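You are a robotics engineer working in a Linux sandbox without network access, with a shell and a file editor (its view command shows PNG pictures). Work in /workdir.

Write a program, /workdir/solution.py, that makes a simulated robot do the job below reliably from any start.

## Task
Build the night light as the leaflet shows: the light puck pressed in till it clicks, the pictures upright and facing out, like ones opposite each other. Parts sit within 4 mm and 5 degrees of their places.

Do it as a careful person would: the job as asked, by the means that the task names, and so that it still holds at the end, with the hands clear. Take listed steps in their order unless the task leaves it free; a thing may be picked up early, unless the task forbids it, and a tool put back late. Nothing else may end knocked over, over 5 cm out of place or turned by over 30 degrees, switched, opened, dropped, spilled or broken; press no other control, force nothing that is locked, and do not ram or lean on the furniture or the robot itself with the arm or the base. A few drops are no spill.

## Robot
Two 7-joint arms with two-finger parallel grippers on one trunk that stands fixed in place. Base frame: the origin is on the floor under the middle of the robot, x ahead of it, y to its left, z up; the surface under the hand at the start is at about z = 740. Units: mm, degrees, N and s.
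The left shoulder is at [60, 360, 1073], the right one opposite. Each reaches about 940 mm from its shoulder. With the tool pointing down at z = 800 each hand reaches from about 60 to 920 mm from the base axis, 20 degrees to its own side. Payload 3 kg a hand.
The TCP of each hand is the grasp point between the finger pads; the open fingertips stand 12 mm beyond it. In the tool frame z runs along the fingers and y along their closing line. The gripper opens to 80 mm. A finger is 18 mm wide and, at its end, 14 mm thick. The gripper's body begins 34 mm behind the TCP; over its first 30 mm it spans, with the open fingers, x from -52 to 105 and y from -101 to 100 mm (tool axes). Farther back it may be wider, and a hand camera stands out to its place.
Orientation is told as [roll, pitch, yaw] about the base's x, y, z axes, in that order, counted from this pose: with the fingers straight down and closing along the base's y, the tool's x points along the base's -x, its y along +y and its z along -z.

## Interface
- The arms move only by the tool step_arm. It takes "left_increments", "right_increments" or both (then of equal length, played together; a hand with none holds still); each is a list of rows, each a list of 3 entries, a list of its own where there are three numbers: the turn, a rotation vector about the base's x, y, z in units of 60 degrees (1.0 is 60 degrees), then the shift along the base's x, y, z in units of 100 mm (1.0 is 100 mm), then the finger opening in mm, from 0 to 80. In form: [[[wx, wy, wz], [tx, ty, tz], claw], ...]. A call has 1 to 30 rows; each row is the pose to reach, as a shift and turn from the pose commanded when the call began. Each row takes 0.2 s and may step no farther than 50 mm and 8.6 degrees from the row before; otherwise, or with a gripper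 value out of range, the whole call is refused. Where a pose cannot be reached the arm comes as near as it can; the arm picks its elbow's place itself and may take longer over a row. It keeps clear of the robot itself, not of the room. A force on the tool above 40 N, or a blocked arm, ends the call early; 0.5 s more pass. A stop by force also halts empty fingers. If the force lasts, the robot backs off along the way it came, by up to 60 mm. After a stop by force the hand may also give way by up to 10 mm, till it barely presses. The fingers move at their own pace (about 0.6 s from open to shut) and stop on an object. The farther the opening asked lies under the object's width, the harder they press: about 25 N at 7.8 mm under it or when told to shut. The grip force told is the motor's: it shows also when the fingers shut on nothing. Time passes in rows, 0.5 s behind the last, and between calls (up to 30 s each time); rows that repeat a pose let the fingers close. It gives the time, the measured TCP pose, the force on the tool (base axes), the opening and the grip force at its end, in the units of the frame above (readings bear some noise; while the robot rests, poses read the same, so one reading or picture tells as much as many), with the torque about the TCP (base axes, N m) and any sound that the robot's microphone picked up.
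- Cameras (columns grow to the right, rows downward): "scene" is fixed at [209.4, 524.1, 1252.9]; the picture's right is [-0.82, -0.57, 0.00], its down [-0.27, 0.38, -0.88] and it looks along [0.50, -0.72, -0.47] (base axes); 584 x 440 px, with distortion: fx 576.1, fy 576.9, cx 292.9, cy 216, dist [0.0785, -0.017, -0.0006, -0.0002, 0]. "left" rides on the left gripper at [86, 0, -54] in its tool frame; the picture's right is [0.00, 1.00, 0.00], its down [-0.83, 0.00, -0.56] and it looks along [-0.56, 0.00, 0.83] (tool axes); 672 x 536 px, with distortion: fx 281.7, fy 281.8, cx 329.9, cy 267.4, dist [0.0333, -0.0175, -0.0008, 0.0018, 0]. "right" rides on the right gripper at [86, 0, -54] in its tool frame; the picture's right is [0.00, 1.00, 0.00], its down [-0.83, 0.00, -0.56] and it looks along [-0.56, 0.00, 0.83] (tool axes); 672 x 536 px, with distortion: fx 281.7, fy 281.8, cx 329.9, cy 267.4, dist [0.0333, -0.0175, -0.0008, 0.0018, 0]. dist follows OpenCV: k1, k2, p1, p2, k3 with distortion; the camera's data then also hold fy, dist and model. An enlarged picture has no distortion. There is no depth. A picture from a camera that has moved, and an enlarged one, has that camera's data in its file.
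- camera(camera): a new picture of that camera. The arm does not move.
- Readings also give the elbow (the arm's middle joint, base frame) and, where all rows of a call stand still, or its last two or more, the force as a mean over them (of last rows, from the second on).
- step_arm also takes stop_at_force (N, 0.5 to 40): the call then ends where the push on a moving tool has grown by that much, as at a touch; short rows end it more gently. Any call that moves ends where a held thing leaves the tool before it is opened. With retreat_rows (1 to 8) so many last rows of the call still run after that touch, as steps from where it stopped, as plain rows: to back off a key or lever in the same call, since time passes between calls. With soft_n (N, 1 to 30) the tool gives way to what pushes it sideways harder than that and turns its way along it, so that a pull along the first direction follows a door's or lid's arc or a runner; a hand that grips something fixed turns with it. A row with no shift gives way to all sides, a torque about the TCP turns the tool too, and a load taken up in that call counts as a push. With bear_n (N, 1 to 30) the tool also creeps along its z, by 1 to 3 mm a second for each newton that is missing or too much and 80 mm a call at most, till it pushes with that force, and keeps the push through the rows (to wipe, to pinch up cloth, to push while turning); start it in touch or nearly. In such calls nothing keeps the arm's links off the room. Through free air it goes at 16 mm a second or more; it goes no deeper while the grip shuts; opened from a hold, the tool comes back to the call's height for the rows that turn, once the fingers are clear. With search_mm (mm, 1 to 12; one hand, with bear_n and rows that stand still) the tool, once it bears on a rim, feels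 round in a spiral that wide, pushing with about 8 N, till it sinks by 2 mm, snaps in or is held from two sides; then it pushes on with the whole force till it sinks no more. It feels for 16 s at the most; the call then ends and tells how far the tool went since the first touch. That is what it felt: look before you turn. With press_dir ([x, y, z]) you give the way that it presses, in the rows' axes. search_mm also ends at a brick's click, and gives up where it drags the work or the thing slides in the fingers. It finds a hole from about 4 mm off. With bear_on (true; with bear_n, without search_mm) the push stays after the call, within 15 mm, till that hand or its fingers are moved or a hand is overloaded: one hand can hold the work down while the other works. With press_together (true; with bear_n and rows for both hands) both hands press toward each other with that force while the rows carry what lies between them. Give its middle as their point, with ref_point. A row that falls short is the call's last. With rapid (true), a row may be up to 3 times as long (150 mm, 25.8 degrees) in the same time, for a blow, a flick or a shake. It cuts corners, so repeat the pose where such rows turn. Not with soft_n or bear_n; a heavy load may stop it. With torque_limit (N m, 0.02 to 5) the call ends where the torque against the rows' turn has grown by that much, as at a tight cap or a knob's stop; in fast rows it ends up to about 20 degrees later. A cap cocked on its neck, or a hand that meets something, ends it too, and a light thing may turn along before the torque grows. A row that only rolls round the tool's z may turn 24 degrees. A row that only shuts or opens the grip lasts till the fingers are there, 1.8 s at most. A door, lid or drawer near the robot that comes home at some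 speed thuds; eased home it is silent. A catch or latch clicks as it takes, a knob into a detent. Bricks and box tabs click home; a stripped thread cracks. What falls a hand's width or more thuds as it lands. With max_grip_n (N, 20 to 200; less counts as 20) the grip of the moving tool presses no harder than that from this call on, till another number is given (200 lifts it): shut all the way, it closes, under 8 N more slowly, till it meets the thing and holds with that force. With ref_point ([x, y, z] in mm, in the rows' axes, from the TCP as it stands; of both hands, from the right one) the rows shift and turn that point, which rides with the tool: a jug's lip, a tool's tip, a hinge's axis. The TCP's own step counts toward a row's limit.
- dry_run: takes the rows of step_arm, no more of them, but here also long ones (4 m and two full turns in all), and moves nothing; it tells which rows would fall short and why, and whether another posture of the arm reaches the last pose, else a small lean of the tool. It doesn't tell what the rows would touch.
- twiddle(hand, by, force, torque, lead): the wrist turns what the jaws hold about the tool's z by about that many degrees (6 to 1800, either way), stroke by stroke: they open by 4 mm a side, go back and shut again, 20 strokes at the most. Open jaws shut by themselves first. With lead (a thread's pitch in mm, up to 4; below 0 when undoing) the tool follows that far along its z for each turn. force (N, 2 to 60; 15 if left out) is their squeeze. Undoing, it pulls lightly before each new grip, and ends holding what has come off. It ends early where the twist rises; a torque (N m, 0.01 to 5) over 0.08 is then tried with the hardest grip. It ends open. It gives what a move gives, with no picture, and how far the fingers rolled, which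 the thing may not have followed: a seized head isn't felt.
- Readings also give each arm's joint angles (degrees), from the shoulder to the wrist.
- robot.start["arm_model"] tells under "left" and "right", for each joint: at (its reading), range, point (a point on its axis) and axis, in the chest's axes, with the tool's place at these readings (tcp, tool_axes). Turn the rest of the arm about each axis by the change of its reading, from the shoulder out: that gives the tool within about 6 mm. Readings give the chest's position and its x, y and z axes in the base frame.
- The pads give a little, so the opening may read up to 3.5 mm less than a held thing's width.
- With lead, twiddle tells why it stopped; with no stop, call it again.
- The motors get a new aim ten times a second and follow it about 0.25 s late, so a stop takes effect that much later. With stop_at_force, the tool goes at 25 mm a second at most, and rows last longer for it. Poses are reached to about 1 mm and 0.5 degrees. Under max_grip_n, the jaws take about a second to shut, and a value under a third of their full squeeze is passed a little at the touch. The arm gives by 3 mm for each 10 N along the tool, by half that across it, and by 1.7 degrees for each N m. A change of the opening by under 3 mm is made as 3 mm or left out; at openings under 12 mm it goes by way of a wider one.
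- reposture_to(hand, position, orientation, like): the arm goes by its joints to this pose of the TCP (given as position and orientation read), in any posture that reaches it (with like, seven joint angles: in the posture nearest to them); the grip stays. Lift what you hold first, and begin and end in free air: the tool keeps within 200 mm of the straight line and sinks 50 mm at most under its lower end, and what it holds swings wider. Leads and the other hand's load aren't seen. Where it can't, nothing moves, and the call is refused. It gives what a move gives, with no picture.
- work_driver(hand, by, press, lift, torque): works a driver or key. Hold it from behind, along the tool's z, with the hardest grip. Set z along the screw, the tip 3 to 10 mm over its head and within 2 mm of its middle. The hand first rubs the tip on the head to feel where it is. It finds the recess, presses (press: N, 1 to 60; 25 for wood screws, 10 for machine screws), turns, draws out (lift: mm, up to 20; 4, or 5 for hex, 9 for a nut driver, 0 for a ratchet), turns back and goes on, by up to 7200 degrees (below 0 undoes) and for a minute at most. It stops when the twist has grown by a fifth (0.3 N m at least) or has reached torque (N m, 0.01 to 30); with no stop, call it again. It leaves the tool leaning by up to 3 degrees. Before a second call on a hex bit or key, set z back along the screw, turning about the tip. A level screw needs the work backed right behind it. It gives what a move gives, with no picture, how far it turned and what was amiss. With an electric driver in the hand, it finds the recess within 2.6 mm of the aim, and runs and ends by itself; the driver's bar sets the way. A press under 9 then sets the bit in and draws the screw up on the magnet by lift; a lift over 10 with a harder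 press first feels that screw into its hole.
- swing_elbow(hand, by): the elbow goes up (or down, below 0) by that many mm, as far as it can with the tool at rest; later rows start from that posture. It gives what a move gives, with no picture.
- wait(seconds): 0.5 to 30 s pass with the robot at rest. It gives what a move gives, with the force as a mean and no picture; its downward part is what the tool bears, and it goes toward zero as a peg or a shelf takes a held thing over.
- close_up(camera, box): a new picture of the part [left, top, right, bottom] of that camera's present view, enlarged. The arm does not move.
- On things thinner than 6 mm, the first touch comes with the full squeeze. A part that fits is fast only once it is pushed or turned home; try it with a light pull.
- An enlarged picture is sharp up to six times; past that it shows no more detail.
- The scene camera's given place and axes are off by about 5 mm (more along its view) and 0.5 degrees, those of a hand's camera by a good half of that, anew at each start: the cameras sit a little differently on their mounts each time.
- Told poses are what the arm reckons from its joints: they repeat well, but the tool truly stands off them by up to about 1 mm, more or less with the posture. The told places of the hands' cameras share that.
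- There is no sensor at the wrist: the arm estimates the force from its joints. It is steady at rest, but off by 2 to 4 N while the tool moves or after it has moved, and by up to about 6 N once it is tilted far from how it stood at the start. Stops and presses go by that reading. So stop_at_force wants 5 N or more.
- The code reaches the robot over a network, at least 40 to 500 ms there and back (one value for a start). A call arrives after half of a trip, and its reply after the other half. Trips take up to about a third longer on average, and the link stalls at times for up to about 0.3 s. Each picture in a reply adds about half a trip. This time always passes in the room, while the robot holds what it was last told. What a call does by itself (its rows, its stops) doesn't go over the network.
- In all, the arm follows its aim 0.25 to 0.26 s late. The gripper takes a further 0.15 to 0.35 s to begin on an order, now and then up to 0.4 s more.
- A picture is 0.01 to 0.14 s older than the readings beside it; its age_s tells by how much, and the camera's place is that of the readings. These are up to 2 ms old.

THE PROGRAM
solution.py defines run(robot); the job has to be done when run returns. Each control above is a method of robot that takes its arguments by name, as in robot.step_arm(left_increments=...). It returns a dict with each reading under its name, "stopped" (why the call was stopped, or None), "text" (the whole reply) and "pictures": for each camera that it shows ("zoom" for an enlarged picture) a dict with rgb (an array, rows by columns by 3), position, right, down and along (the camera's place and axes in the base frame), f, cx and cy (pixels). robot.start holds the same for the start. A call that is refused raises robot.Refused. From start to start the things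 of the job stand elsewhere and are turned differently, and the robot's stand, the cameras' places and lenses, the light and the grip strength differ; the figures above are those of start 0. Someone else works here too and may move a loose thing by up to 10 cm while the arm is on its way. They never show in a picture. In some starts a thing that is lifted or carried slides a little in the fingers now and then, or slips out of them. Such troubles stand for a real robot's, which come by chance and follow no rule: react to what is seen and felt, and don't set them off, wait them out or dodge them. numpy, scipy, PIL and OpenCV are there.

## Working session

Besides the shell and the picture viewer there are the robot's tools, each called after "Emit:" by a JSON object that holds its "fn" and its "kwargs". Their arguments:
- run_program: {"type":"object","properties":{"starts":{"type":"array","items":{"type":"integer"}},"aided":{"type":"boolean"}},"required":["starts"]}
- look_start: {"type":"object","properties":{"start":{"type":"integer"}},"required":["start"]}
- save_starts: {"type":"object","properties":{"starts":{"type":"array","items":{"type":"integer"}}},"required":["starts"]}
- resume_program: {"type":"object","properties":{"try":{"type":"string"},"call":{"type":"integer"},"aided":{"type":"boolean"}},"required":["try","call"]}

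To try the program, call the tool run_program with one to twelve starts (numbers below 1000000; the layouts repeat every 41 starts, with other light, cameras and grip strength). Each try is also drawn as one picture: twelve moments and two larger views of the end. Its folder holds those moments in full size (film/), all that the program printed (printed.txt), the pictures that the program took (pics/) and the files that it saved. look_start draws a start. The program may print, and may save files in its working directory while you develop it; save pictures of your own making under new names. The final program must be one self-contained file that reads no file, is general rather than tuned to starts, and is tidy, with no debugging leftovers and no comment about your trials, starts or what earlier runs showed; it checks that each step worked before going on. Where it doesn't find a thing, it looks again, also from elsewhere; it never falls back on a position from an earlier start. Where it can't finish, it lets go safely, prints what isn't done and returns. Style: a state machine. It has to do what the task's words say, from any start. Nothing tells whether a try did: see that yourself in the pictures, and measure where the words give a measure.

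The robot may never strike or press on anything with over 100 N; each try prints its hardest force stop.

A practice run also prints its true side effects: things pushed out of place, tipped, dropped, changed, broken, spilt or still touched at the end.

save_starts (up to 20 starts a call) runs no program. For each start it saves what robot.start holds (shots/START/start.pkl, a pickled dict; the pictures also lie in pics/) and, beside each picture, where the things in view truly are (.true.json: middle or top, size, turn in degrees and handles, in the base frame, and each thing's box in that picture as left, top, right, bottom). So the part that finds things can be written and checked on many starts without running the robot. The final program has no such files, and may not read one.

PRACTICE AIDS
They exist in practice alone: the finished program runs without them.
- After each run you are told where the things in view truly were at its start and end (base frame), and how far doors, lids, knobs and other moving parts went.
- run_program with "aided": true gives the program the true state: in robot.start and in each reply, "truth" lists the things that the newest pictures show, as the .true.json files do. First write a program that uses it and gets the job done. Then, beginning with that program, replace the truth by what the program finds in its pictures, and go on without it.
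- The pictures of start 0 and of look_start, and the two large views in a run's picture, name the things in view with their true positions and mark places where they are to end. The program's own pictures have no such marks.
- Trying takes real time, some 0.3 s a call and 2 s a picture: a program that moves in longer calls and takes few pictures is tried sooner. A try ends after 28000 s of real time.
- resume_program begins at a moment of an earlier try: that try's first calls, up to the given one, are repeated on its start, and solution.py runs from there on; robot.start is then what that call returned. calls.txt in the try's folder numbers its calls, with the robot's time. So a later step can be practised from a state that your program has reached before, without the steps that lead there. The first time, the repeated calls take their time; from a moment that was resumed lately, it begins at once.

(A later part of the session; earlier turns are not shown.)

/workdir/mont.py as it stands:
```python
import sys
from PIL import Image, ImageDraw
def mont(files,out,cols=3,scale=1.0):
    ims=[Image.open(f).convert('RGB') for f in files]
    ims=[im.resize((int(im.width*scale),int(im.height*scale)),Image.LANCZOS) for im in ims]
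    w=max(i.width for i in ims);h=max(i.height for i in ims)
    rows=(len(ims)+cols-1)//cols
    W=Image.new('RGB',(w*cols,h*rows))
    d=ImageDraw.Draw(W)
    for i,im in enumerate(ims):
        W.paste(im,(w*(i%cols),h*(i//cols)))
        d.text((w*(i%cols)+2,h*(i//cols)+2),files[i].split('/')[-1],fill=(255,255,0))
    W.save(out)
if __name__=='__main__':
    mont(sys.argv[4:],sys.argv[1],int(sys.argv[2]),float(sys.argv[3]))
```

Emit:
{"fn": "run_program", "kwargs": {"starts": [0,1,2,3,4,5,6,7,8,9], "aided": true}}

```text
start 0: the program ran to its end; ended at 50 s after 41 calls; force stops 0; side effects: none; picture: runs/007_start0/film.png
truly, at the start (base frame, mm): lamp base middle [661.0, -70.0, 750.0], turned -162.0 degrees; yellow diffuser middle [629.0, 130.0, 772.0], turned -28.0 degrees; lamp post middle [695.0, 247.0, 794.0], turned -99.0 degrees; lamp post middle [688.0, 204.0, 794.0], turned -99.0 degrees; lamp post middle [681.0, 160.0, 794.0], turned -99.0 degrees; lamp post middle [674.0, 117.0, 794.0], turned -99.0 degrees; whale panel middle [725.0, -257.0, 785.0], turned -106.0 degrees; jellyfish panel middle [680.0, -244.0, 785.0], turned -106.0 degrees; jellyfish panel middle [592.0, -219.0, 785.0], turned -106.0 degrees; whale panel middle [636.0, -232.0, 785.0], turned -106.0 degrees; lamp roof middle [626.0, -351.0, 768.0], turned -106.0 degrees; light puck middle [644.0, 202.0, 761.0], turned -10.0 degrees; beige lamp tray middle [630.0, 190.0, 749.0], turned -99.0 degrees; green lamp tray middle [640.0, -301.0, 751.0], turned -106.0 degrees
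truly, at the end (base frame, mm): lamp base middle [661.0, -70.0, 750.0], turned -162.0 degrees; yellow diffuser middle [629.0, 130.0, 772.0], turned -28.0 degrees; lamp post middle [695.0, 247.0, 794.0], turned -99.0 degrees; lamp post middle [688.0, 204.0, 794.0], turned -99.0 degrees; lamp post middle [681.0, 160.0, 794.0], turned -99.0 degrees; lamp post middle [674.0, 117.0, 794.0], turned -99.0 degrees; whale panel middle [725.0, -257.0, 785.0], turned -106.0 degrees; jellyfish panel middle [680.0, -244.0, 785.0], turned -106.0 degrees; jellyfish panel middle [592.0, -219.0, 785.0], turned -106.0 degrees; whale panel middle [636.0, -232.0, 785.0], turned -106.0 degrees; lamp roof middle [626.0, -351.0, 768.0], turned -106.0 degrees; light puck middle [644.0, 202.0, 761.0], turned -10.0 degrees; beige lamp tray middle [630.0, 190.0, 749.0], turned -99.0 degrees; night light leaflet middle [964.0, 8.0, 873.0], turned -79.0 degrees; green lamp tray middle [640.0, -301.0, 751.0], turned -106.0 degrees

start 1: the program ran to its end; ended at 58 s after 41 calls; force stops 0; side effects: none; picture: runs/007_start1/film.png
truly, at the start (base frame, mm): lamp base middle [741.0, -25.0, 750.0], turned -140.0 degrees; yellow diffuser middle [678.0, 180.0, 772.0], turned 11.0 degrees; lamp post middle [780.0, 293.0, 794.0], turned -93.0 degrees; lamp post middle [778.0, 249.0, 794.0], turned -93.0 degrees; lamp post middle [776.0, 206.0, 794.0], turned -93.0 degrees; lamp post middle [774.0, 162.0, 794.0], turned -93.0 degrees; whale panel middle [826.0, -207.0, 785.0], turned -97.0 degrees; jellyfish panel middle [780.0, -201.0, 785.0], turned -97.0 degrees; jellyfish panel middle [689.0, -190.0, 785.0], turned -97.0 degrees; whale panel middle [735.0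, -196.0, 785.0], turned -97.0 degrees; lamp roof middle [743.0, -316.0, 768.0], turned -97.0 degrees; light puck middle [684.0, 272.0, 761.0], turned -93.0 degrees; beige lamp tray middle [722.0, 230.0, 749.0], turned -93.0 degrees; green lamp tray middle [749.0, -264.0, 751.0], turned -97.0 degrees
truly, at the end (base frame, mm): lamp base middle [741.0, -25.0, 750.0], turned -140.0 degrees; yellow diffuser middle [678.0, 180.0, 772.0], turned 11.0 degrees; lamp post middle [780.0, 293.0, 794.0], turned -93.0 degrees; lamp post middle [778.0, 249.0, 794.0], turned -93.0 degrees; lamp post middle [776.0, 206.0, 794.0], turned -93.0 degrees; lamp post middle [774.0, 162.0, 794.0], turned -93.0 degrees; whale panel middle [826.0, -207.0, 785.0], turned -97.0 degrees; jellyfish panel middle [780.0, -201.0, 785.0], turned -97.0 degrees; jellyfish panel middle [689.0, -190.0, 785.0], turned -97.0 degrees; whale panel middle [735.0, -196.0, 785.0], turned -97.0 degrees; lamp roof middle [743.0, -316.0, 768.0], turned -97.0 degrees; light puck middle [684.0, 272.0, 761.0], turned -93.0 degrees; beige lamp tray middle [722.0, 230.0, 749.0], turned -93.0 degrees; night light leaflet middle [1044.0, 113.0, 873.0], turned -93.0 degrees; green lamp tray middle [749.0, -264.0, 751.0], turned -97.0 degrees

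start 2: the program ran to its end; ended at 45 s after 41 calls; force stops 0; side effects: none; picture: runs/007_start2/film.png
truly, at the start (base frame, mm): lamp base middle [621.0, 22.0, 750.0], turned 173.0 degrees; yellow diffuser middle [616.0, 178.0, 772.0], turned -148.0 degrees; lamp post middle [689.0, 298.0, 794.0], turned -86.0 degrees; lamp post middle [692.0, 254.0, 794.0], turned -86.0 degrees; lamp post middle [695.0, 210.0, 794.0], turned -86.0 degrees; lamp post middle [699.0, 166.0, 794.0], turned -86.0 degrees; whale panel middle [700.0, -149.0, 785.0], turned -90.0 degrees; jellyfish panel middle [654.0, -149.0, 785.0], turned -90.0 degrees; jellyfish panel middle [562.0, -149.0, 785.0], turned -90.0 degrees; whale panel middle [608.0, -149.0, 785.0], turned -90.0 degrees; lamp roof middle [631.0, -267.0, 768.0], turned -90.0 degrees; light puck middle [596.0, 265.0, 761.0], turned -86.0 degrees; beige lamp tray middle [639.0, 228.0, 749.0], turned -86.0 degrees; green lamp tray middle [631.0, -215.0, 751.0], turned -90.0 degrees
truly, at the end (base frame, mm): lamp base middle [621.0, 22.0, 750.0], turned 173.0 degrees; yellow diffuser middle [616.0, 178.0, 772.0], turned -148.0 degrees; lamp post middle [689.0, 298.0, 794.0], turned -86.0 degrees; lamp post middle [692.0, 254.0, 794.0], turned -86.0 degrees; lamp post middle [695.0, 210.0, 794.0], turned -86.0 degrees; lamp post middle [699.0, 166.0, 794.0], turned -86.0 degrees; whale panel middle [700.0, -149.0, 785.0], turned -90.0 degrees; jellyfish panel middle [654.0, -149.0, 785.0], turned -90.0 degrees; jellyfish panel middle [562.0, -149.0, 785.0], turned -90.0 degrees; whale panel middle [608.0, -149.0, 785.0], turned -90.0 degrees; lamp roof middle [631.0, -267.0, 768.0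], turned -90.0 degrees; light puck middle [596.0, 265.0, 761.0], turned -86.0 degrees; beige lamp tray middle [639.0, 228.0, 749.0], turned -86.0 degrees; green lamp tray middle [631.0, -215.0, 751.0], turned -90.0 degrees; night light leaflet middle [964.0, -79.0, 873.0], turned -74.0 degrees

start 3: the program ran to its end; ended at 50 s after 41 calls; force stops 0; side effects: none; picture: runs/007_start3/film.png
truly, at the start (base frame, mm): lamp base middle [683.0, 28.0, 750.0], turned -102.0 degrees; yellow diffuser middle [649.0, 223.0, 772.0], turned -161.0 degrees; lamp post middle [684.0, 346.0, 794.0], turned -87.0 degrees; lamp post middle [686.0, 302.0, 794.0], turned -87.0 degrees; lamp post middle [689.0, 258.0, 794.0], turned -87.0 degrees; lamp post middle [691.0, 214.0, 794.0], turned -87.0 degrees; whale panel middle [721.0, -114.0, 785.0], turned -91.0 degrees; jellyfish panel middle [675.0, -113.0, 785.0], turned -91.0 degrees; jellyfish panel middle [583.0, -112.0, 785.0], turned -91.0 degrees; whale panel middle [629.0, -113.0, 785.0], turned -91.0 degrees; lamp roof middle [651.0, -231.0, 768.0], turned -91.0 degrees; light puck middle [588.0, 303.0, 761.0], turned -155.0 degrees; beige lamp tray middle [633.0, 277.0, 749.0], turned -87.0 degrees; green lamp tray middle [651.0, -179.0, 751.0], turned -91.0 degrees
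truly, at the end (base frame, mm): lamp base middle [683.0, 28.0, 750.0], turned -102.0 degrees; yellow diffuser middle [649.0, 223.0, 772.0], turned -161.0 degrees; lamp post middle [684.0, 346.0, 794.0], turned -87.0 degrees; lamp post middle [686.0, 302.0, 794.0], turned -87.0 degrees; lamp post middle [689.0, 258.0, 794.0], turned -87.0 degrees; lamp post middle [691.0, 214.0, 794.0], turned -87.0 degrees; whale panel middle [721.0, -114.0, 785.0], turned -91.0 degrees; jellyfish panel middle [675.0, -113.0, 785.0], turned -91.0 degrees; jellyfish panel middle [583.0, -112.0, 785.0], turned -91.0 degrees; whale panel middle [629.0, -113.0, 785.0], turned -91.0 degrees; lamp roof middle [651.0, -231.0, 768.0], turned -91.0 degrees; light puck middle [588.0, 303.0, 761.0], turned -155.0 degrees; beige lamp tray middle [633.0, 277.0, 749.0], turned -87.0 degrees; night light leaflet middle [965.0, 41.0, 873.0], turned -96.0 degrees; green lamp tray middle [651.0, -179.0, 751.0], turned -91.0 degrees

start 4: the program ran to its end; ended at 55 s after 41 calls; force stops 0; side effects: none; picture: runs/007_start4/film.png
truly, at the start (base frame, mm): lamp base middle [755.0, -13.0, 750.0], turned -25.0 degrees; yellow diffuser middle [669.0, 172.0, 772.0], turned -6.0 degrees; lamp post middle [787.0, 298.0, 794.0], turned -93.0 degrees; lamp post middle [785.0, 254.0, 794.0], turned -93.0 degrees; lamp post middle [783.0, 210.0, 794.0], turned -93.0 degrees; lamp post middle [781.0, 166.0, 794.0], turned -93.0 degrees; whale panel middle [804.0, -207.0, 785.0], turned -108.0 degrees; jellyfish panel middle [760.0, -193.0, 785.0], turned -108.0 degrees; jellyfish panel middle [673.0, -164.0, 785.0], turned -108.0 degrees; whale panel middle [716.0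, -178.0, 785.0], turned -108.0 degrees; lamp roof middle [701.0, -298.0, 768.0], turned -108.0 degrees; light puck middle [691.0, 276.0, 761.0], turned -93.0 degrees; green lamp tray middle [718.0, -248.0, 751.0], turned -108.0 degrees; beige lamp tray middle [729.0, 235.0, 749.0], turned -93.0 degrees
truly, at the end (base frame, mm): lamp base middle [755.0, -13.0, 750.0], turned -25.0 degrees; yellow diffuser middle [669.0, 172.0, 772.0], turned -6.0 degrees; lamp post middle [787.0, 298.0, 794.0], turned -93.0 degrees; lamp post middle [785.0, 254.0, 794.0], turned -93.0 degrees; lamp post middle [783.0, 210.0, 794.0], turned -93.0 degrees; lamp post middle [781.0, 166.0, 794.0], turned -93.0 degrees; whale panel middle [804.0, -207.0, 785.0], turned -108.0 degrees; jellyfish panel middle [760.0, -193.0, 785.0], turned -108.0 degrees; jellyfish panel middle [673.0, -164.0, 785.0], turned -108.0 degrees; whale panel middle [716.0, -178.0, 785.0], turned -108.0 degrees; lamp roof middle [701.0, -298.0, 768.0], turned -108.0 degrees; light puck middle [691.0, 276.0, 761.0], turned -93.0 degrees; beige lamp tray middle [729.0, 235.0, 749.0], turned -93.0 degrees; night light leaflet middle [1026.0, 38.0, 873.0], turned -86.0 degrees; green lamp tray middle [718.0, -248.0, 751.0], turned -108.0 degrees

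start 5: the program ran to its end; ended at 44 s after 41 calls; force stops 0; side effects: none; picture: runs/007_start5/film.png
truly, at the start (base frame, mm): lamp base middle [687.0, 0.0, 750.0], turned -95.0 degrees; yellow diffuser middle [640.0, 191.0, 772.0], turned 95.0 degrees; lamp post middle [727.0, 290.0, 794.0], turned -99.0 degrees; lamp post middle [720.0, 247.0, 794.0], turned -99.0 degrees; lamp post middle [713.0, 203.0, 794.0], turned -99.0 degrees; lamp post middle [707.0, 160.0, 794.0], turned -99.0 degrees; whale panel middle [770.0, -187.0, 785.0], turned -93.0 degrees; jellyfish panel middle [724.0, -184.0, 785.0], turned -93.0 degrees; jellyfish panel middle [632.0, -179.0, 785.0], turned -93.0 degrees; whale panel middle [678.0, -182.0, 785.0], turned -93.0 degrees; lamp roof middle [695.0, -301.0, 768.0], turned -93.0 degrees; light puck middle [629.0, 279.0, 761.0], turned -99.0 degrees; green lamp tray middle [697.0, -249.0, 751.0], turned -93.0 degrees; beige lamp tray middle [662.0, 233.0, 749.0], turned -99.0 degrees
truly, at the end (base frame, mm): lamp base middle [687.0, 0.0, 750.0], turned -95.0 degrees; yellow diffuser middle [640.0, 191.0, 772.0], turned 95.0 degrees; lamp post middle [727.0, 290.0, 794.0], turned -99.0 degrees; lamp post middle [720.0, 247.0, 794.0], turned -99.0 degrees; lamp post middle [713.0, 203.0, 794.0], turned -99.0 degrees; lamp post middle [707.0, 160.0, 794.0], turned -99.0 degrees; whale panel middle [770.0, -187.0, 785.0], turned -93.0 degrees; jellyfish panel middle [724.0, -184.0, 785.0], turned -93.0 degrees; jellyfish panel middle [632.0, -179.0, 785.0], turned -93.0 degrees; whale panel middle [678.0, -182.0, 785.0], turned -93.0 degrees; lamp roof middle [695.0, -301.0, 768.0], turned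 -93.0 degrees; light puck middle [629.0, 279.0, 761.0], turned -99.0 degrees; beige lamp tray middle [662.0, 233.0, 749.0], turned -99.0 degrees; night light leaflet middle [994.0, 63.0, 873.0], turned -100.0 degrees; green lamp tray middle [697.0, -249.0, 751.0], turned -93.0 degrees

start 6: the program ran to its end; ended at 49 s after 41 calls; force stops 0; side effects: none; picture: runs/007_start6/film.png
truly, at the start (base frame, mm): lamp base middle [669.0, 76.0, 750.0], turned -78.0 degrees; yellow diffuser middle [591.0, 240.0, 772.0], turned -90.0 degrees; lamp post middle [686.0, 346.0, 794.0], turned -90.0 degrees; lamp post middle [686.0, 302.0, 794.0], turned -90.0 degrees; lamp post middle [686.0, 258.0, 794.0], turned -90.0 degrees; lamp post middle [686.0, 214.0, 794.0], turned -90.0 degrees; whale panel middle [707.0, -92.0, 785.0], turned -85.0 degrees; jellyfish panel middle [661.0, -96.0, 785.0], turned -85.0 degrees; jellyfish panel middle [570.0, -103.0, 785.0], turned -85.0 degrees; whale panel middle [616.0, -100.0, 785.0], turned -85.0 degrees; lamp roof middle [648.0, -215.0, 768.0], turned -85.0 degrees; light puck middle [574.0, 312.0, 761.0], turned -43.0 degrees; green lamp tray middle [644.0, -163.0, 751.0], turned -85.0 degrees
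truly, at the end (base frame, mm): lamp base middle [669.0, 76.0, 750.0], turned -78.0 degrees; yellow diffuser middle [591.0, 240.0, 772.0], turned -90.0 degrees; lamp post middle [686.0, 346.0, 794.0], turned -90.0 degrees; lamp post middle [686.0, 302.0, 794.0], turned -90.0 degrees; lamp post middle [686.0, 258.0, 794.0], turned -90.0 degrees; lamp post middle [686.0, 214.0, 794.0], turned -90.0 degrees; whale panel middle [707.0, -92.0, 785.0], turned -85.0 degrees; jellyfish panel middle [661.0, -96.0, 785.0], turned -85.0 degrees; jellyfish panel middle [570.0, -103.0, 785.0], turned -85.0 degrees; whale panel middle [616.0, -100.0, 785.0], turned -85.0 degrees; lamp roof middle [648.0, -215.0, 768.0], turned -85.0 degrees; light puck middle [574.0, 312.0, 761.0], turned -43.0 degrees; beige lamp tray middle [631.0, 280.0, 749.0], turned -90.0 degrees; night light leaflet middle [940.0, 121.0, 873.0], turned -80.0 degrees; green lamp tray middle [644.0, -163.0, 751.0], turned -85.0 degrees

start 7: the program ran to its end; ended at 47 s after 41 calls; force stops 0; side effects: none; picture: runs/007_start7/film.png
truly, at the start (base frame, mm): lamp base middle [736.0, -30.0, 750.0], turned 47.0 degrees; yellow diffuser middle [698.0, 208.0, 772.0], turned 92.0 degrees; lamp post middle [736.0, 246.0, 794.0], turned -90.0 degrees; lamp post middle [736.0, 202.0, 794.0], turned -90.0 degrees; lamp post middle [736.0, 158.0, 794.0], turned -90.0 degrees; lamp post middle [736.0, 114.0, 794.0], turned -90.0 degrees; whale panel middle [771.0, -260.0, 785.0], turned -114.0 degrees; jellyfish panel middle [729.0, -241.0, 785.0], turned -114.0 degrees; jellyfish panel middle [645.0, -204.0, 785.0], turned -114.0 degrees; whale panel middle [687.0, -223.0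, 785.0], turned -114.0 degrees; lamp roof middle [661.0, -340.0, 768.0], turned -114.0 degrees; light puck middle [621.0, 237.0, 761.0], turned 69.0 degrees; beige lamp tray middle [681.0, 180.0, 749.0], turned -90.0 degrees; green lamp tray middle [682.0, -292.0, 751.0], turned -114.0 degrees
truly, at the end (base frame, mm): lamp base middle [736.0, -30.0, 750.0], turned 47.0 degrees; yellow diffuser middle [698.0, 208.0, 772.0], turned 92.0 degrees; lamp post middle [736.0, 246.0, 794.0], turned -90.0 degrees; lamp post middle [736.0, 202.0, 794.0], turned -90.0 degrees; lamp post middle [736.0, 158.0, 794.0], turned -90.0 degrees; lamp post middle [736.0, 114.0, 794.0], turned -90.0 degrees; whale panel middle [771.0, -260.0, 785.0], turned -114.0 degrees; jellyfish panel middle [729.0, -241.0, 785.0], turned -114.0 degrees; jellyfish panel middle [645.0, -204.0, 785.0], turned -114.0 degrees; whale panel middle [687.0, -223.0, 785.0], turned -114.0 degrees; lamp roof middle [661.0, -340.0, 768.0], turned -114.0 degrees; light puck middle [621.0, 237.0, 761.0], turned 69.0 degrees; beige lamp tray middle [681.0, 180.0, 749.0], turned -90.0 degrees; night light leaflet middle [1016.0, -6.0, 873.0], turned -102.0 degrees; green lamp tray middle [682.0, -292.0, 751.0], turned -114.0 degrees

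start 8: the program ran to its end; ended at 51 s after 41 calls; force stops 0; side effects: none; picture: runs/007_start8/film.png
truly, at the start (base frame, mm): lamp base middle [758.0, -59.0, 750.0], turned -15.0 degrees; yellow diffuser middle [734.0, 136.0, 772.0], turned -103.0 degrees; lamp post middle [794.0, 248.0, 794.0], turned -89.0 degrees; lamp post middle [795.0, 204.0, 794.0], turned -89.0 degrees; lamp post middle [796.0, 160.0, 794.0], turned -89.0 degrees; lamp post middle [797.0, 116.0, 794.0], turned -89.0 degrees; whale panel middle [807.0, -213.0, 785.0], turned -88.0 degrees; jellyfish panel middle [761.0, -215.0, 785.0], turned -88.0 degrees; jellyfish panel middle [669.0, -219.0, 785.0], turned -88.0 degrees; whale panel middle [715.0, -217.0, 785.0], turned -88.0 degrees; lamp roof middle [743.0, -334.0, 768.0], turned -88.0 degrees; light puck middle [673.0, 200.0, 761.0], turned 84.0 degrees; beige lamp tray middle [740.0, 181.0, 749.0], turned -89.0 degrees; green lamp tray middle [741.0, -282.0, 751.0], turned -88.0 degrees
truly, at the end (base frame, mm): lamp base middle [758.0, -59.0, 750.0], turned -15.0 degrees; yellow diffuser middle [734.0, 136.0, 772.0], turned -103.0 degrees; lamp post middle [794.0, 248.0, 794.0], turned -89.0 degrees; lamp post middle [795.0, 204.0, 794.0], turned -89.0 degrees; lamp post middle [796.0, 160.0, 794.0], turned -89.0 degrees; lamp post middle [797.0, 116.0, 794.0], turned -89.0 degrees; whale panel middle [807.0, -213.0, 785.0], turned -88.0 degrees; jellyfish panel middle [761.0, -215.0, 785.0], turned -88.0 degrees; jellyfish panel middle [669.0, -219.0, 785.0], turned -88.0 degrees; whale panel middle [715.0, -217.0, 785.0], turned -88.0 degrees; lamp roof middle [743.0, -334.0, 768.0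], turned -88.0 degrees; light puck middle [673.0, 200.0, 761.0], turned 84.0 degrees; beige lamp tray middle [740.0, 181.0, 749.0], turned -89.0 degrees; night light leaflet middle [1023.0, -12.0, 873.0], turned -93.0 degrees; green lamp tray middle [741.0, -282.0, 751.0], turned -88.0 degrees

start 9: the program ran to its end; ended at 51 s after 41 calls; force stops 0; side effects: none; picture: runs/007_start9/film.png
truly, at the start (base frame, mm): lamp base middle [730.0, -82.0, 750.0], turned -144.0 degrees; yellow diffuser middle [707.0, 80.0, 772.0], turned 48.0 degrees; lamp post middle [773.0, 189.0, 794.0], turned -88.0 degrees; lamp post middle [774.0, 145.0, 794.0], turned -88.0 degrees; lamp post middle [775.0, 101.0, 794.0], turned -88.0 degrees; lamp post middle [777.0, 57.0, 794.0], turned -88.0 degrees; whale panel middle [808.0, -265.0, 785.0], turned -76.0 degrees; jellyfish panel middle [763.0, -276.0, 785.0], turned -76.0 degrees; jellyfish panel middle [674.0, -298.0, 785.0], turned -76.0 degrees; whale panel middle [718.0, -287.0, 785.0], turned -76.0 degrees; lamp roof middle [769.0, -396.0, 768.0], turned -76.0 degrees; light puck middle [682.0, 169.0, 761.0], turned -149.0 degrees; beige lamp tray middle [720.0, 121.0, 749.0], turned -88.0 degrees; green lamp tray middle [756.0, -345.0, 751.0], turned -76.0 degrees; night light leaflet middle [1026.0, -9.0, 873.0], turned -84.0 degrees
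truly, at the end (base frame, mm): lamp base middle [730.0, -82.0, 750.0], turned -144.0 degrees; yellow diffuser middle [707.0, 80.0, 772.0], turned 48.0 degrees; lamp post middle [773.0, 189.0, 794.0], turned -88.0 degrees; lamp post middle [774.0, 145.0, 794.0], turned -88.0 degrees; lamp post middle [775.0, 101.0, 794.0], turned -88.0 degrees; lamp post middle [777.0, 57.0, 794.0], turned -88.0 degrees; whale panel middle [808.0, -265.0, 785.0], turned -76.0 degrees; jellyfish panel middle [763.0, -276.0, 785.0], turned -76.0 degrees; jellyfish panel middle [674.0, -298.0, 785.0], turned -76.0 degrees; whale panel middle [718.0, -287.0, 785.0], turned -76.0 degrees; lamp roof middle [769.0, -396.0, 768.0], turned -76.0 degrees; light puck middle [682.0, 169.0, 761.0], turned -149.0 degrees; beige lamp tray middle [720.0, 121.0, 749.0], turned -88.0 degrees; night light leaflet middle [1026.0, -9.0, 873.0], turned -84.0 degrees; green lamp tray middle [756.0, -345.0, 751.0], turned -76.0 degrees
```

```bash
cd /workdir; ls runs; df -h . | tail -1
```

```text
002_start1
003_start6
004_start6
005_start6
006_start1
007_start0
007_start1
007_start2
007_start3
007_start4
007_start5
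007_start6
007_start7
007_start8
007_start9
/dev/vda        252G  1.9G   80G   3% /
```

Emit:
{"fn": "run_program", "kwargs": {"starts": [10,12,13,15,17,18,19], "aided": true}}

```text
start 10: the program ran to its end; ended at 57 s after 41 calls; force stops 0; side effects: none; picture: runs/008_start10/film.png
truly, at the start (base frame, mm): lamp base middle [841.0, -80.0, 750.0], turned -70.0 degrees; yellow diffuser middle [675.0, 64.0, 772.0], turned 161.0 degrees; lamp post middle [766.0, 198.0, 794.0], turned -94.0 degrees; lamp post middle [763.0, 154.0, 794.0], turned -94.0 degrees; lamp post middle [760.0, 111.0, 794.0], turned -94.0 degrees; lamp post middle [757.0, 67.0, 794.0], turned -94.0 degrees; whale panel middle [803.0, -255.0, 785.0], turned -86.0 degrees; jellyfish panel middle [757.0, -258.0, 785.0], turned -86.0 degrees; jellyfish panel middle [665.0, -264.0, 785.0], turned -86.0 degrees; whale panel middle [711.0, -261.0, 785.0], turned -86.0 degrees; lamp roof middle [742.0, -377.0, 768.0], turned -86.0 degrees; light puck middle [670.0, 179.0, 761.0], turned -94.0 degrees; green lamp tray middle [739.0, -325.0, 751.0], turned -86.0 degrees; beige lamp tray middle [707.0, 137.0, 749.0], turned -94.0 degrees
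truly, at the end (base frame, mm): lamp base middle [841.0, -80.0, 750.0], turned -70.0 degrees; yellow diffuser middle [675.0, 64.0, 772.0], turned 161.0 degrees; lamp post middle [766.0, 198.0, 794.0], turned -94.0 degrees; lamp post middle [763.0, 154.0, 794.0], turned -94.0 degrees; lamp post middle [760.0, 111.0, 794.0], turned -94.0 degrees; lamp post middle [757.0, 67.0, 794.0], turned -94.0 degrees; whale panel middle [803.0, -255.0, 785.0], turned -86.0 degrees; jellyfish panel middle [757.0, -258.0, 785.0], turned -86.0 degrees; jellyfish panel middle [665.0, -264.0, 785.0], turned -86.0 degrees; whale panel middle [711.0, -261.0, 785.0], turned -86.0 degrees; lamp roof middle [742.0, -377.0, 768.0], turned -86.0 degrees; light puck middle [670.0, 179.0, 761.0], turned -94.0 degrees; beige lamp tray middle [707.0, 137.0, 749.0], turned -94.0 degrees; night light leaflet middle [1026.0, 19.0, 873.0], turned -90.0 degrees; green lamp tray middle [739.0, -325.0, 751.0], turned -86.0 degrees

start 12: the program ran to its end; ended at 49 s after 41 calls; force stops 0; side effects: none; picture: runs/008_start12/film.png
truly, at the start (base frame, mm): lamp base middle [680.0, -168.0, 750.0], turned 160.0 degrees; yellow diffuser middle [628.0, 40.0, 772.0], turned -19.0 degrees; lamp post middle [671.0, 146.0, 794.0], turned -83.0 degrees; lamp post middle [676.0, 103.0, 794.0], turned -83.0 degrees; lamp post middle [681.0, 59.0, 794.0], turned -83.0 degrees; lamp post middle [687.0, 15.0, 794.0], turned -83.0 degrees; whale panel middle [703.0, -330.0, 785.0], turned -89.0 degrees; jellyfish panel middle [657.0, -331.0, 785.0], turned -89.0 degrees; jellyfish panel middle [565.0, -332.0, 785.0], turned -89.0 degrees; whale panel middle [611.0, -331.0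, 785.0], turned -89.0 degrees; lamp roof middle [636.0, -449.0, 768.0], turned -89.0 degrees; light puck middle [579.0, 109.0, 761.0], turned -83.0 degrees; green lamp tray middle [635.0, -397.0, 751.0], turned -89.0 degrees; beige lamp tray middle [624.0, 74.0, 749.0], turned -83.0 degrees
truly, at the end (base frame, mm): lamp base middle [680.0, -168.0, 750.0], turned 160.0 degrees; yellow diffuser middle [628.0, 40.0, 772.0], turned -19.0 degrees; lamp post middle [671.0, 146.0, 794.0], turned -83.0 degrees; lamp post middle [676.0, 103.0, 794.0], turned -83.0 degrees; lamp post middle [681.0, 59.0, 794.0], turned -83.0 degrees; lamp post middle [687.0, 15.0, 794.0], turned -83.0 degrees; whale panel middle [703.0, -330.0, 785.0], turned -89.0 degrees; jellyfish panel middle [657.0, -331.0, 785.0], turned -89.0 degrees; jellyfish panel middle [565.0, -332.0, 785.0], turned -89.0 degrees; whale panel middle [611.0, -331.0, 785.0], turned -89.0 degrees; lamp roof middle [636.0, -449.0, 768.0], turned -89.0 degrees; light puck middle [579.0, 109.0, 761.0], turned -83.0 degrees; beige lamp tray middle [624.0, 74.0, 749.0], turned -83.0 degrees; night light leaflet middle [959.0, -79.0, 873.0], turned -78.0 degrees; green lamp tray middle [635.0, -397.0, 751.0], turned -89.0 degrees

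start 13: the program ran to its end; ended at 56 s after 41 calls; force stops 0; side effects: none; picture: runs/008_start13/film.png
truly, at the start (base frame, mm): lamp base middle [724.0, -115.0, 750.0], turned 171.0 degrees; yellow diffuser middle [573.0, 98.0, 772.0], turned 16.0 degrees; lamp post middle [686.0, 196.0, 794.0], turned -90.0 degrees; lamp post middle [686.0, 152.0, 794.0], turned -90.0 degrees; lamp post middle [686.0, 108.0, 794.0], turned -90.0 degrees; lamp post middle [686.0, 64.0, 794.0], turned -90.0 degrees; whale panel middle [707.0, -306.0, 785.0], turned -106.0 degrees; jellyfish panel middle [663.0, -293.0, 785.0], turned -106.0 degrees; jellyfish panel middle [574.0, -267.0, 785.0], turned -106.0 degrees; whale panel middle [619.0, -280.0, 785.0], turned -106.0 degrees; lamp roof middle [608.0, -400.0, 768.0], turned -106.0 degrees; light puck middle [641.0, 120.0, 761.0], turned -174.0 degrees; beige lamp tray middle [631.0, 130.0, 749.0], turned -90.0 degrees; green lamp tray middle [622.0, -350.0, 751.0], turned -106.0 degrees; night light leaflet middle [958.0, -118.0, 873.0], turned -81.0 degrees
truly, at the end (base frame, mm): lamp base middle [724.0, -115.0, 750.0], turned 171.0 degrees; yellow diffuser middle [573.0, 98.0, 772.0], turned 16.0 degrees; lamp post middle [686.0, 196.0, 794.0], turned -90.0 degrees; lamp post middle [686.0, 152.0, 794.0], turned -90.0 degrees; lamp post middle [686.0, 108.0, 794.0], turned -90.0 degrees; lamp post middle [686.0, 64.0, 794.0], turned -90.0 degrees; whale panel middle [707.0, -306.0, 785.0], turned -106.0 degrees; jellyfish panel middle [663.0, -293.0, 785.0], turned -106.0 degrees; jellyfish panel middle [574.0, -267.0, 785.0], turned -106.0 degrees; whale panel middle [619.0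, -280.0, 785.0], turned -106.0 degrees; lamp roof middle [608.0, -400.0, 768.0], turned -106.0 degrees; light puck middle [641.0, 120.0, 761.0], turned -174.0 degrees; beige lamp tray middle [631.0, 130.0, 749.0], turned -90.0 degrees; green lamp tray middle [622.0, -350.0, 751.0], turned -106.0 degrees; night light leaflet middle [958.0, -118.0, 873.0], turned -81.0 degrees

start 15: the program ran to its end; ended at 50 s after 41 calls; force stops 0; side effects: none; picture: runs/008_start15/film.png
truly, at the start (base frame, mm): lamp base middle [726.0, -31.0, 750.0], turned 142.0 degrees; yellow diffuser middle [612.0, 159.0, 772.0], turned -143.0 degrees; lamp post middle [686.0, 246.0, 794.0], turned -90.0 degrees; lamp post middle [686.0, 202.0, 794.0], turned -90.0 degrees; lamp post middle [686.0, 158.0, 794.0], turned -90.0 degrees; lamp post middle [686.0, 114.0, 794.0], turned -90.0 degrees; whale panel middle [702.0, -231.0, 785.0], turned -107.0 degrees; jellyfish panel middle [658.0, -217.0, 785.0], turned -107.0 degrees; jellyfish panel middle [570.0, -190.0, 785.0], turned -107.0 degrees; whale panel middle [614.0, -204.0, 785.0], turned -107.0 degrees; lamp roof middle [602.0, -323.0, 768.0], turned -107.0 degrees; light puck middle [591.0, 220.0, 761.0], turned -90.0 degrees; green lamp tray middle [617.0, -273.0, 751.0], turned -107.0 degrees; beige lamp tray middle [631.0, 180.0, 749.0], turned -90.0 degrees
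truly, at the end (base frame, mm): lamp base middle [726.0, -31.0, 750.0], turned 142.0 degrees; yellow diffuser middle [612.0, 159.0, 772.0], turned -143.0 degrees; lamp post middle [686.0, 246.0, 794.0], turned -90.0 degrees; lamp post middle [686.0, 202.0, 794.0], turned -90.0 degrees; lamp post middle [686.0, 158.0, 794.0], turned -90.0 degrees; lamp post middle [686.0, 114.0, 794.0], turned -90.0 degrees; whale panel middle [702.0, -231.0, 785.0], turned -107.0 degrees; jellyfish panel middle [658.0, -217.0, 785.0], turned -107.0 degrees; jellyfish panel middle [570.0, -190.0, 785.0], turned -107.0 degrees; whale panel middle [614.0, -204.0, 785.0], turned -107.0 degrees; lamp roof middle [602.0, -323.0, 768.0], turned -107.0 degrees; light puck middle [591.0, 220.0, 761.0], turned -90.0 degrees; beige lamp tray middle [631.0, 180.0, 749.0], turned -90.0 degrees; night light leaflet middle [961.0, 37.0, 873.0], turned -92.0 degrees; green lamp tray middle [617.0, -273.0, 751.0], turned -107.0 degrees

start 17: the program ran to its end; ended at 44 s after 41 calls; force stops 0; side effects: none; picture: runs/008_start17/film.png
truly, at the start (base frame, mm): lamp base middle [628.0, 9.0, 750.0], turned -135.0 degrees; yellow diffuser middle [574.0, 209.0, 772.0], turned 10.0 degrees; lamp post middle [686.0, 296.0, 794.0], turned -90.0 degrees; lamp post middle [686.0, 252.0, 794.0], turned -90.0 degrees; lamp post middle [686.0, 208.0, 794.0], turned -90.0 degrees; lamp post middle [686.0, 164.0, 794.0], turned -90.0 degrees; whale panel middle [704.0, -163.0, 785.0], turned -78.0 degrees; jellyfish panel middle [659.0, -172.0, 785.0], turned -78.0 degrees; jellyfish panel middle [569.0, -191.0, 785.0], turned -78.0 degrees; whale panel middle [614.0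, -182.0, 785.0], turned -78.0 degrees; lamp roof middle [661.0, -292.0, 768.0], turned -78.0 degrees; light puck middle [591.0, 270.0, 761.0], turned -90.0 degrees; green lamp tray middle [650.0, -242.0, 751.0], turned -78.0 degrees; beige lamp tray middle [631.0, 230.0, 749.0], turned -90.0 degrees; night light leaflet middle [931.0, 37.0, 873.0], turned -78.0 degrees
truly, at the end (base frame, mm): lamp base middle [628.0, 9.0, 750.0], turned -135.0 degrees; yellow diffuser middle [574.0, 209.0, 772.0], turned 10.0 degrees; lamp post middle [686.0, 296.0, 794.0], turned -90.0 degrees; lamp post middle [686.0, 252.0, 794.0], turned -90.0 degrees; lamp post middle [686.0, 208.0, 794.0], turned -90.0 degrees; lamp post middle [686.0, 164.0, 794.0], turned -90.0 degrees; whale panel middle [704.0, -163.0, 785.0], turned -78.0 degrees; jellyfish panel middle [659.0, -172.0, 785.0], turned -78.0 degrees; jellyfish panel middle [569.0, -191.0, 785.0], turned -78.0 degrees; whale panel middle [614.0, -182.0, 785.0], turned -78.0 degrees; lamp roof middle [661.0, -292.0, 768.0], turned -78.0 degrees; light puck middle [591.0, 270.0, 761.0], turned -90.0 degrees; beige lamp tray middle [631.0, 230.0, 749.0], turned -90.0 degrees; night light leaflet middle [931.0, 37.0, 873.0], turned -78.0 degrees; green lamp tray middle [650.0, -242.0, 751.0], turned -78.0 degrees

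start 18: the program ran to its end; ended at 59 s after 41 calls; force stops 0; side effects: none; picture: runs/008_start18/film.png
truly, at the start (base frame, mm): lamp base middle [702.0, -125.0, 750.0], turned -88.0 degrees; yellow diffuser middle [582.0, 27.0, 772.0], turned -7.0 degrees; lamp post middle [676.0, 146.0, 794.0], turned -103.0 degrees; lamp post middle [666.0, 103.0, 794.0], turned -103.0 degrees; lamp post middle [656.0, 60.0, 794.0], turned -103.0 degrees; lamp post middle [646.0, 17.0, 794.0], turned -103.0 degrees; whale panel middle [713.0, -322.0, 785.0], turned -78.0 degrees; jellyfish panel middle [668.0, -331.0, 785.0], turned -78.0 degrees; jellyfish panel middle [578.0, -350.0, 785.0], turned -78.0 degrees; whale panel middle [623.0, -340.0, 785.0], turned -78.0 degrees; lamp roof middle [670.0, -451.0, 768.0], turned -78.0 degrees; light puck middle [568.0, 123.0, 761.0], turned 6.0 degrees; beige lamp tray middle [608.0, 94.0, 749.0], turned -103.0 degrees; green lamp tray middle [659.0, -400.0, 751.0], turned -78.0 degrees
truly, at the end (base frame, mm): lamp base middle [702.0, -125.0, 750.0], turned -88.0 degrees; yellow diffuser middle [582.0, 27.0, 772.0], turned -7.0 degrees; lamp post middle [676.0, 146.0, 794.0], turned -103.0 degrees; lamp post middle [666.0, 103.0, 794.0], turned -103.0 degrees; lamp post middle [656.0, 60.0, 794.0], turned -103.0 degrees; lamp post middle [646.0, 17.0, 794.0], turned -103.0 degrees; whale panel middle [713.0, -322.0, 785.0], turned -78.0 degrees; jellyfish panel middle [668.0, -331.0, 785.0], turned -78.0 degrees; jellyfish panel middle [578.0, -350.0, 785.0], turned -78.0 degrees; whale panel middle [623.0, -340.0, 785.0], turned -78.0 degrees; lamp roof middle [670.0, -451.0, 768.0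], turned -78.0 degrees; light puck middle [568.0, 123.0, 761.0], turned 6.0 degrees; beige lamp tray middle [608.0, 94.0, 749.0], turned -103.0 degrees; green lamp tray middle [659.0, -400.0, 751.0], turned -78.0 degrees; night light leaflet middle [960.0, -208.0, 873.0], turned -104.0 degrees

start 19: the program ran to its end; ended at 54 s after 41 calls; force stops 0; side effects: none; picture: runs/008_start19/film.png
truly, at the start (base frame, mm): lamp base middle [706.0, -153.0, 750.0], turned -85.0 degrees; yellow diffuser middle [596.0, 26.0, 772.0], turned -83.0 degrees; lamp post middle [676.0, 143.0, 794.0], turned -83.0 degrees; lamp post middle [682.0, 100.0, 794.0], turned -83.0 degrees; lamp post middle [688.0, 56.0, 794.0], turned -83.0 degrees; lamp post middle [693.0, 12.0, 794.0], turned -83.0 degrees; whale panel middle [704.0, -342.0, 785.0], turned -96.0 degrees; jellyfish panel middle [658.0, -338.0, 785.0], turned -96.0 degrees; jellyfish panel middle [567.0, -328.0, 785.0], turned -96.0 degrees; whale panel middle [612.0, -333.0, 785.0], turned -96.0 degrees; lamp roof middle [623.0, -453.0, 768.0], turned -96.0 degrees; light puck middle [585.0, 106.0, 761.0], turned -83.0 degrees; beige lamp tray middle [630.0, 71.0, 749.0], turned -83.0 degrees; night light leaflet middle [943.0, -83.0, 873.0], turned -96.0 degrees
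truly, at the end (base frame, mm): lamp base middle [706.0, -153.0, 750.0], turned -85.0 degrees; yellow diffuser middle [596.0, 26.0, 772.0], turned -83.0 degrees; lamp post middle [676.0, 143.0, 794.0], turned -83.0 degrees; lamp post middle [682.0, 100.0, 794.0], turned -83.0 degrees; lamp post middle [688.0, 56.0, 794.0], turned -83.0 degrees; lamp post middle [693.0, 12.0, 794.0], turned -83.0 degrees; whale panel middle [704.0, -342.0, 785.0], turned -96.0 degrees; jellyfish panel middle [658.0, -338.0, 785.0], turned -96.0 degrees; jellyfish panel middle [567.0, -328.0, 785.0], turned -96.0 degrees; whale panel middle [612.0, -333.0, 785.0], turned -96.0 degrees; lamp roof middle [623.0, -453.0, 768.0], turned -96.0 degrees; light puck middle [585.0, 106.0, 761.0], turned -83.0 degrees; beige lamp tray middle [630.0, 71.0, 749.0], turned -83.0 degrees; night light leaflet middle [943.0, -83.0, 873.0], turned -96.0 degrees; green lamp tray middle [628.0, -401.0, 751.0], turned -96.0 degrees
```

```bash
cd /workdir; ls runs/008_start10 ; python3 mont.py pics/m.png 4 .7 $(for s in 007_start0 007_start4 007_start7 008_start10 008_start12 008_start19; do ls runs/$s/pics/*.png | sed -n 4,5p; done)
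```

```text
calls.txt
film
film.png
log.pkl
pics
printed.txt
solution.py
```

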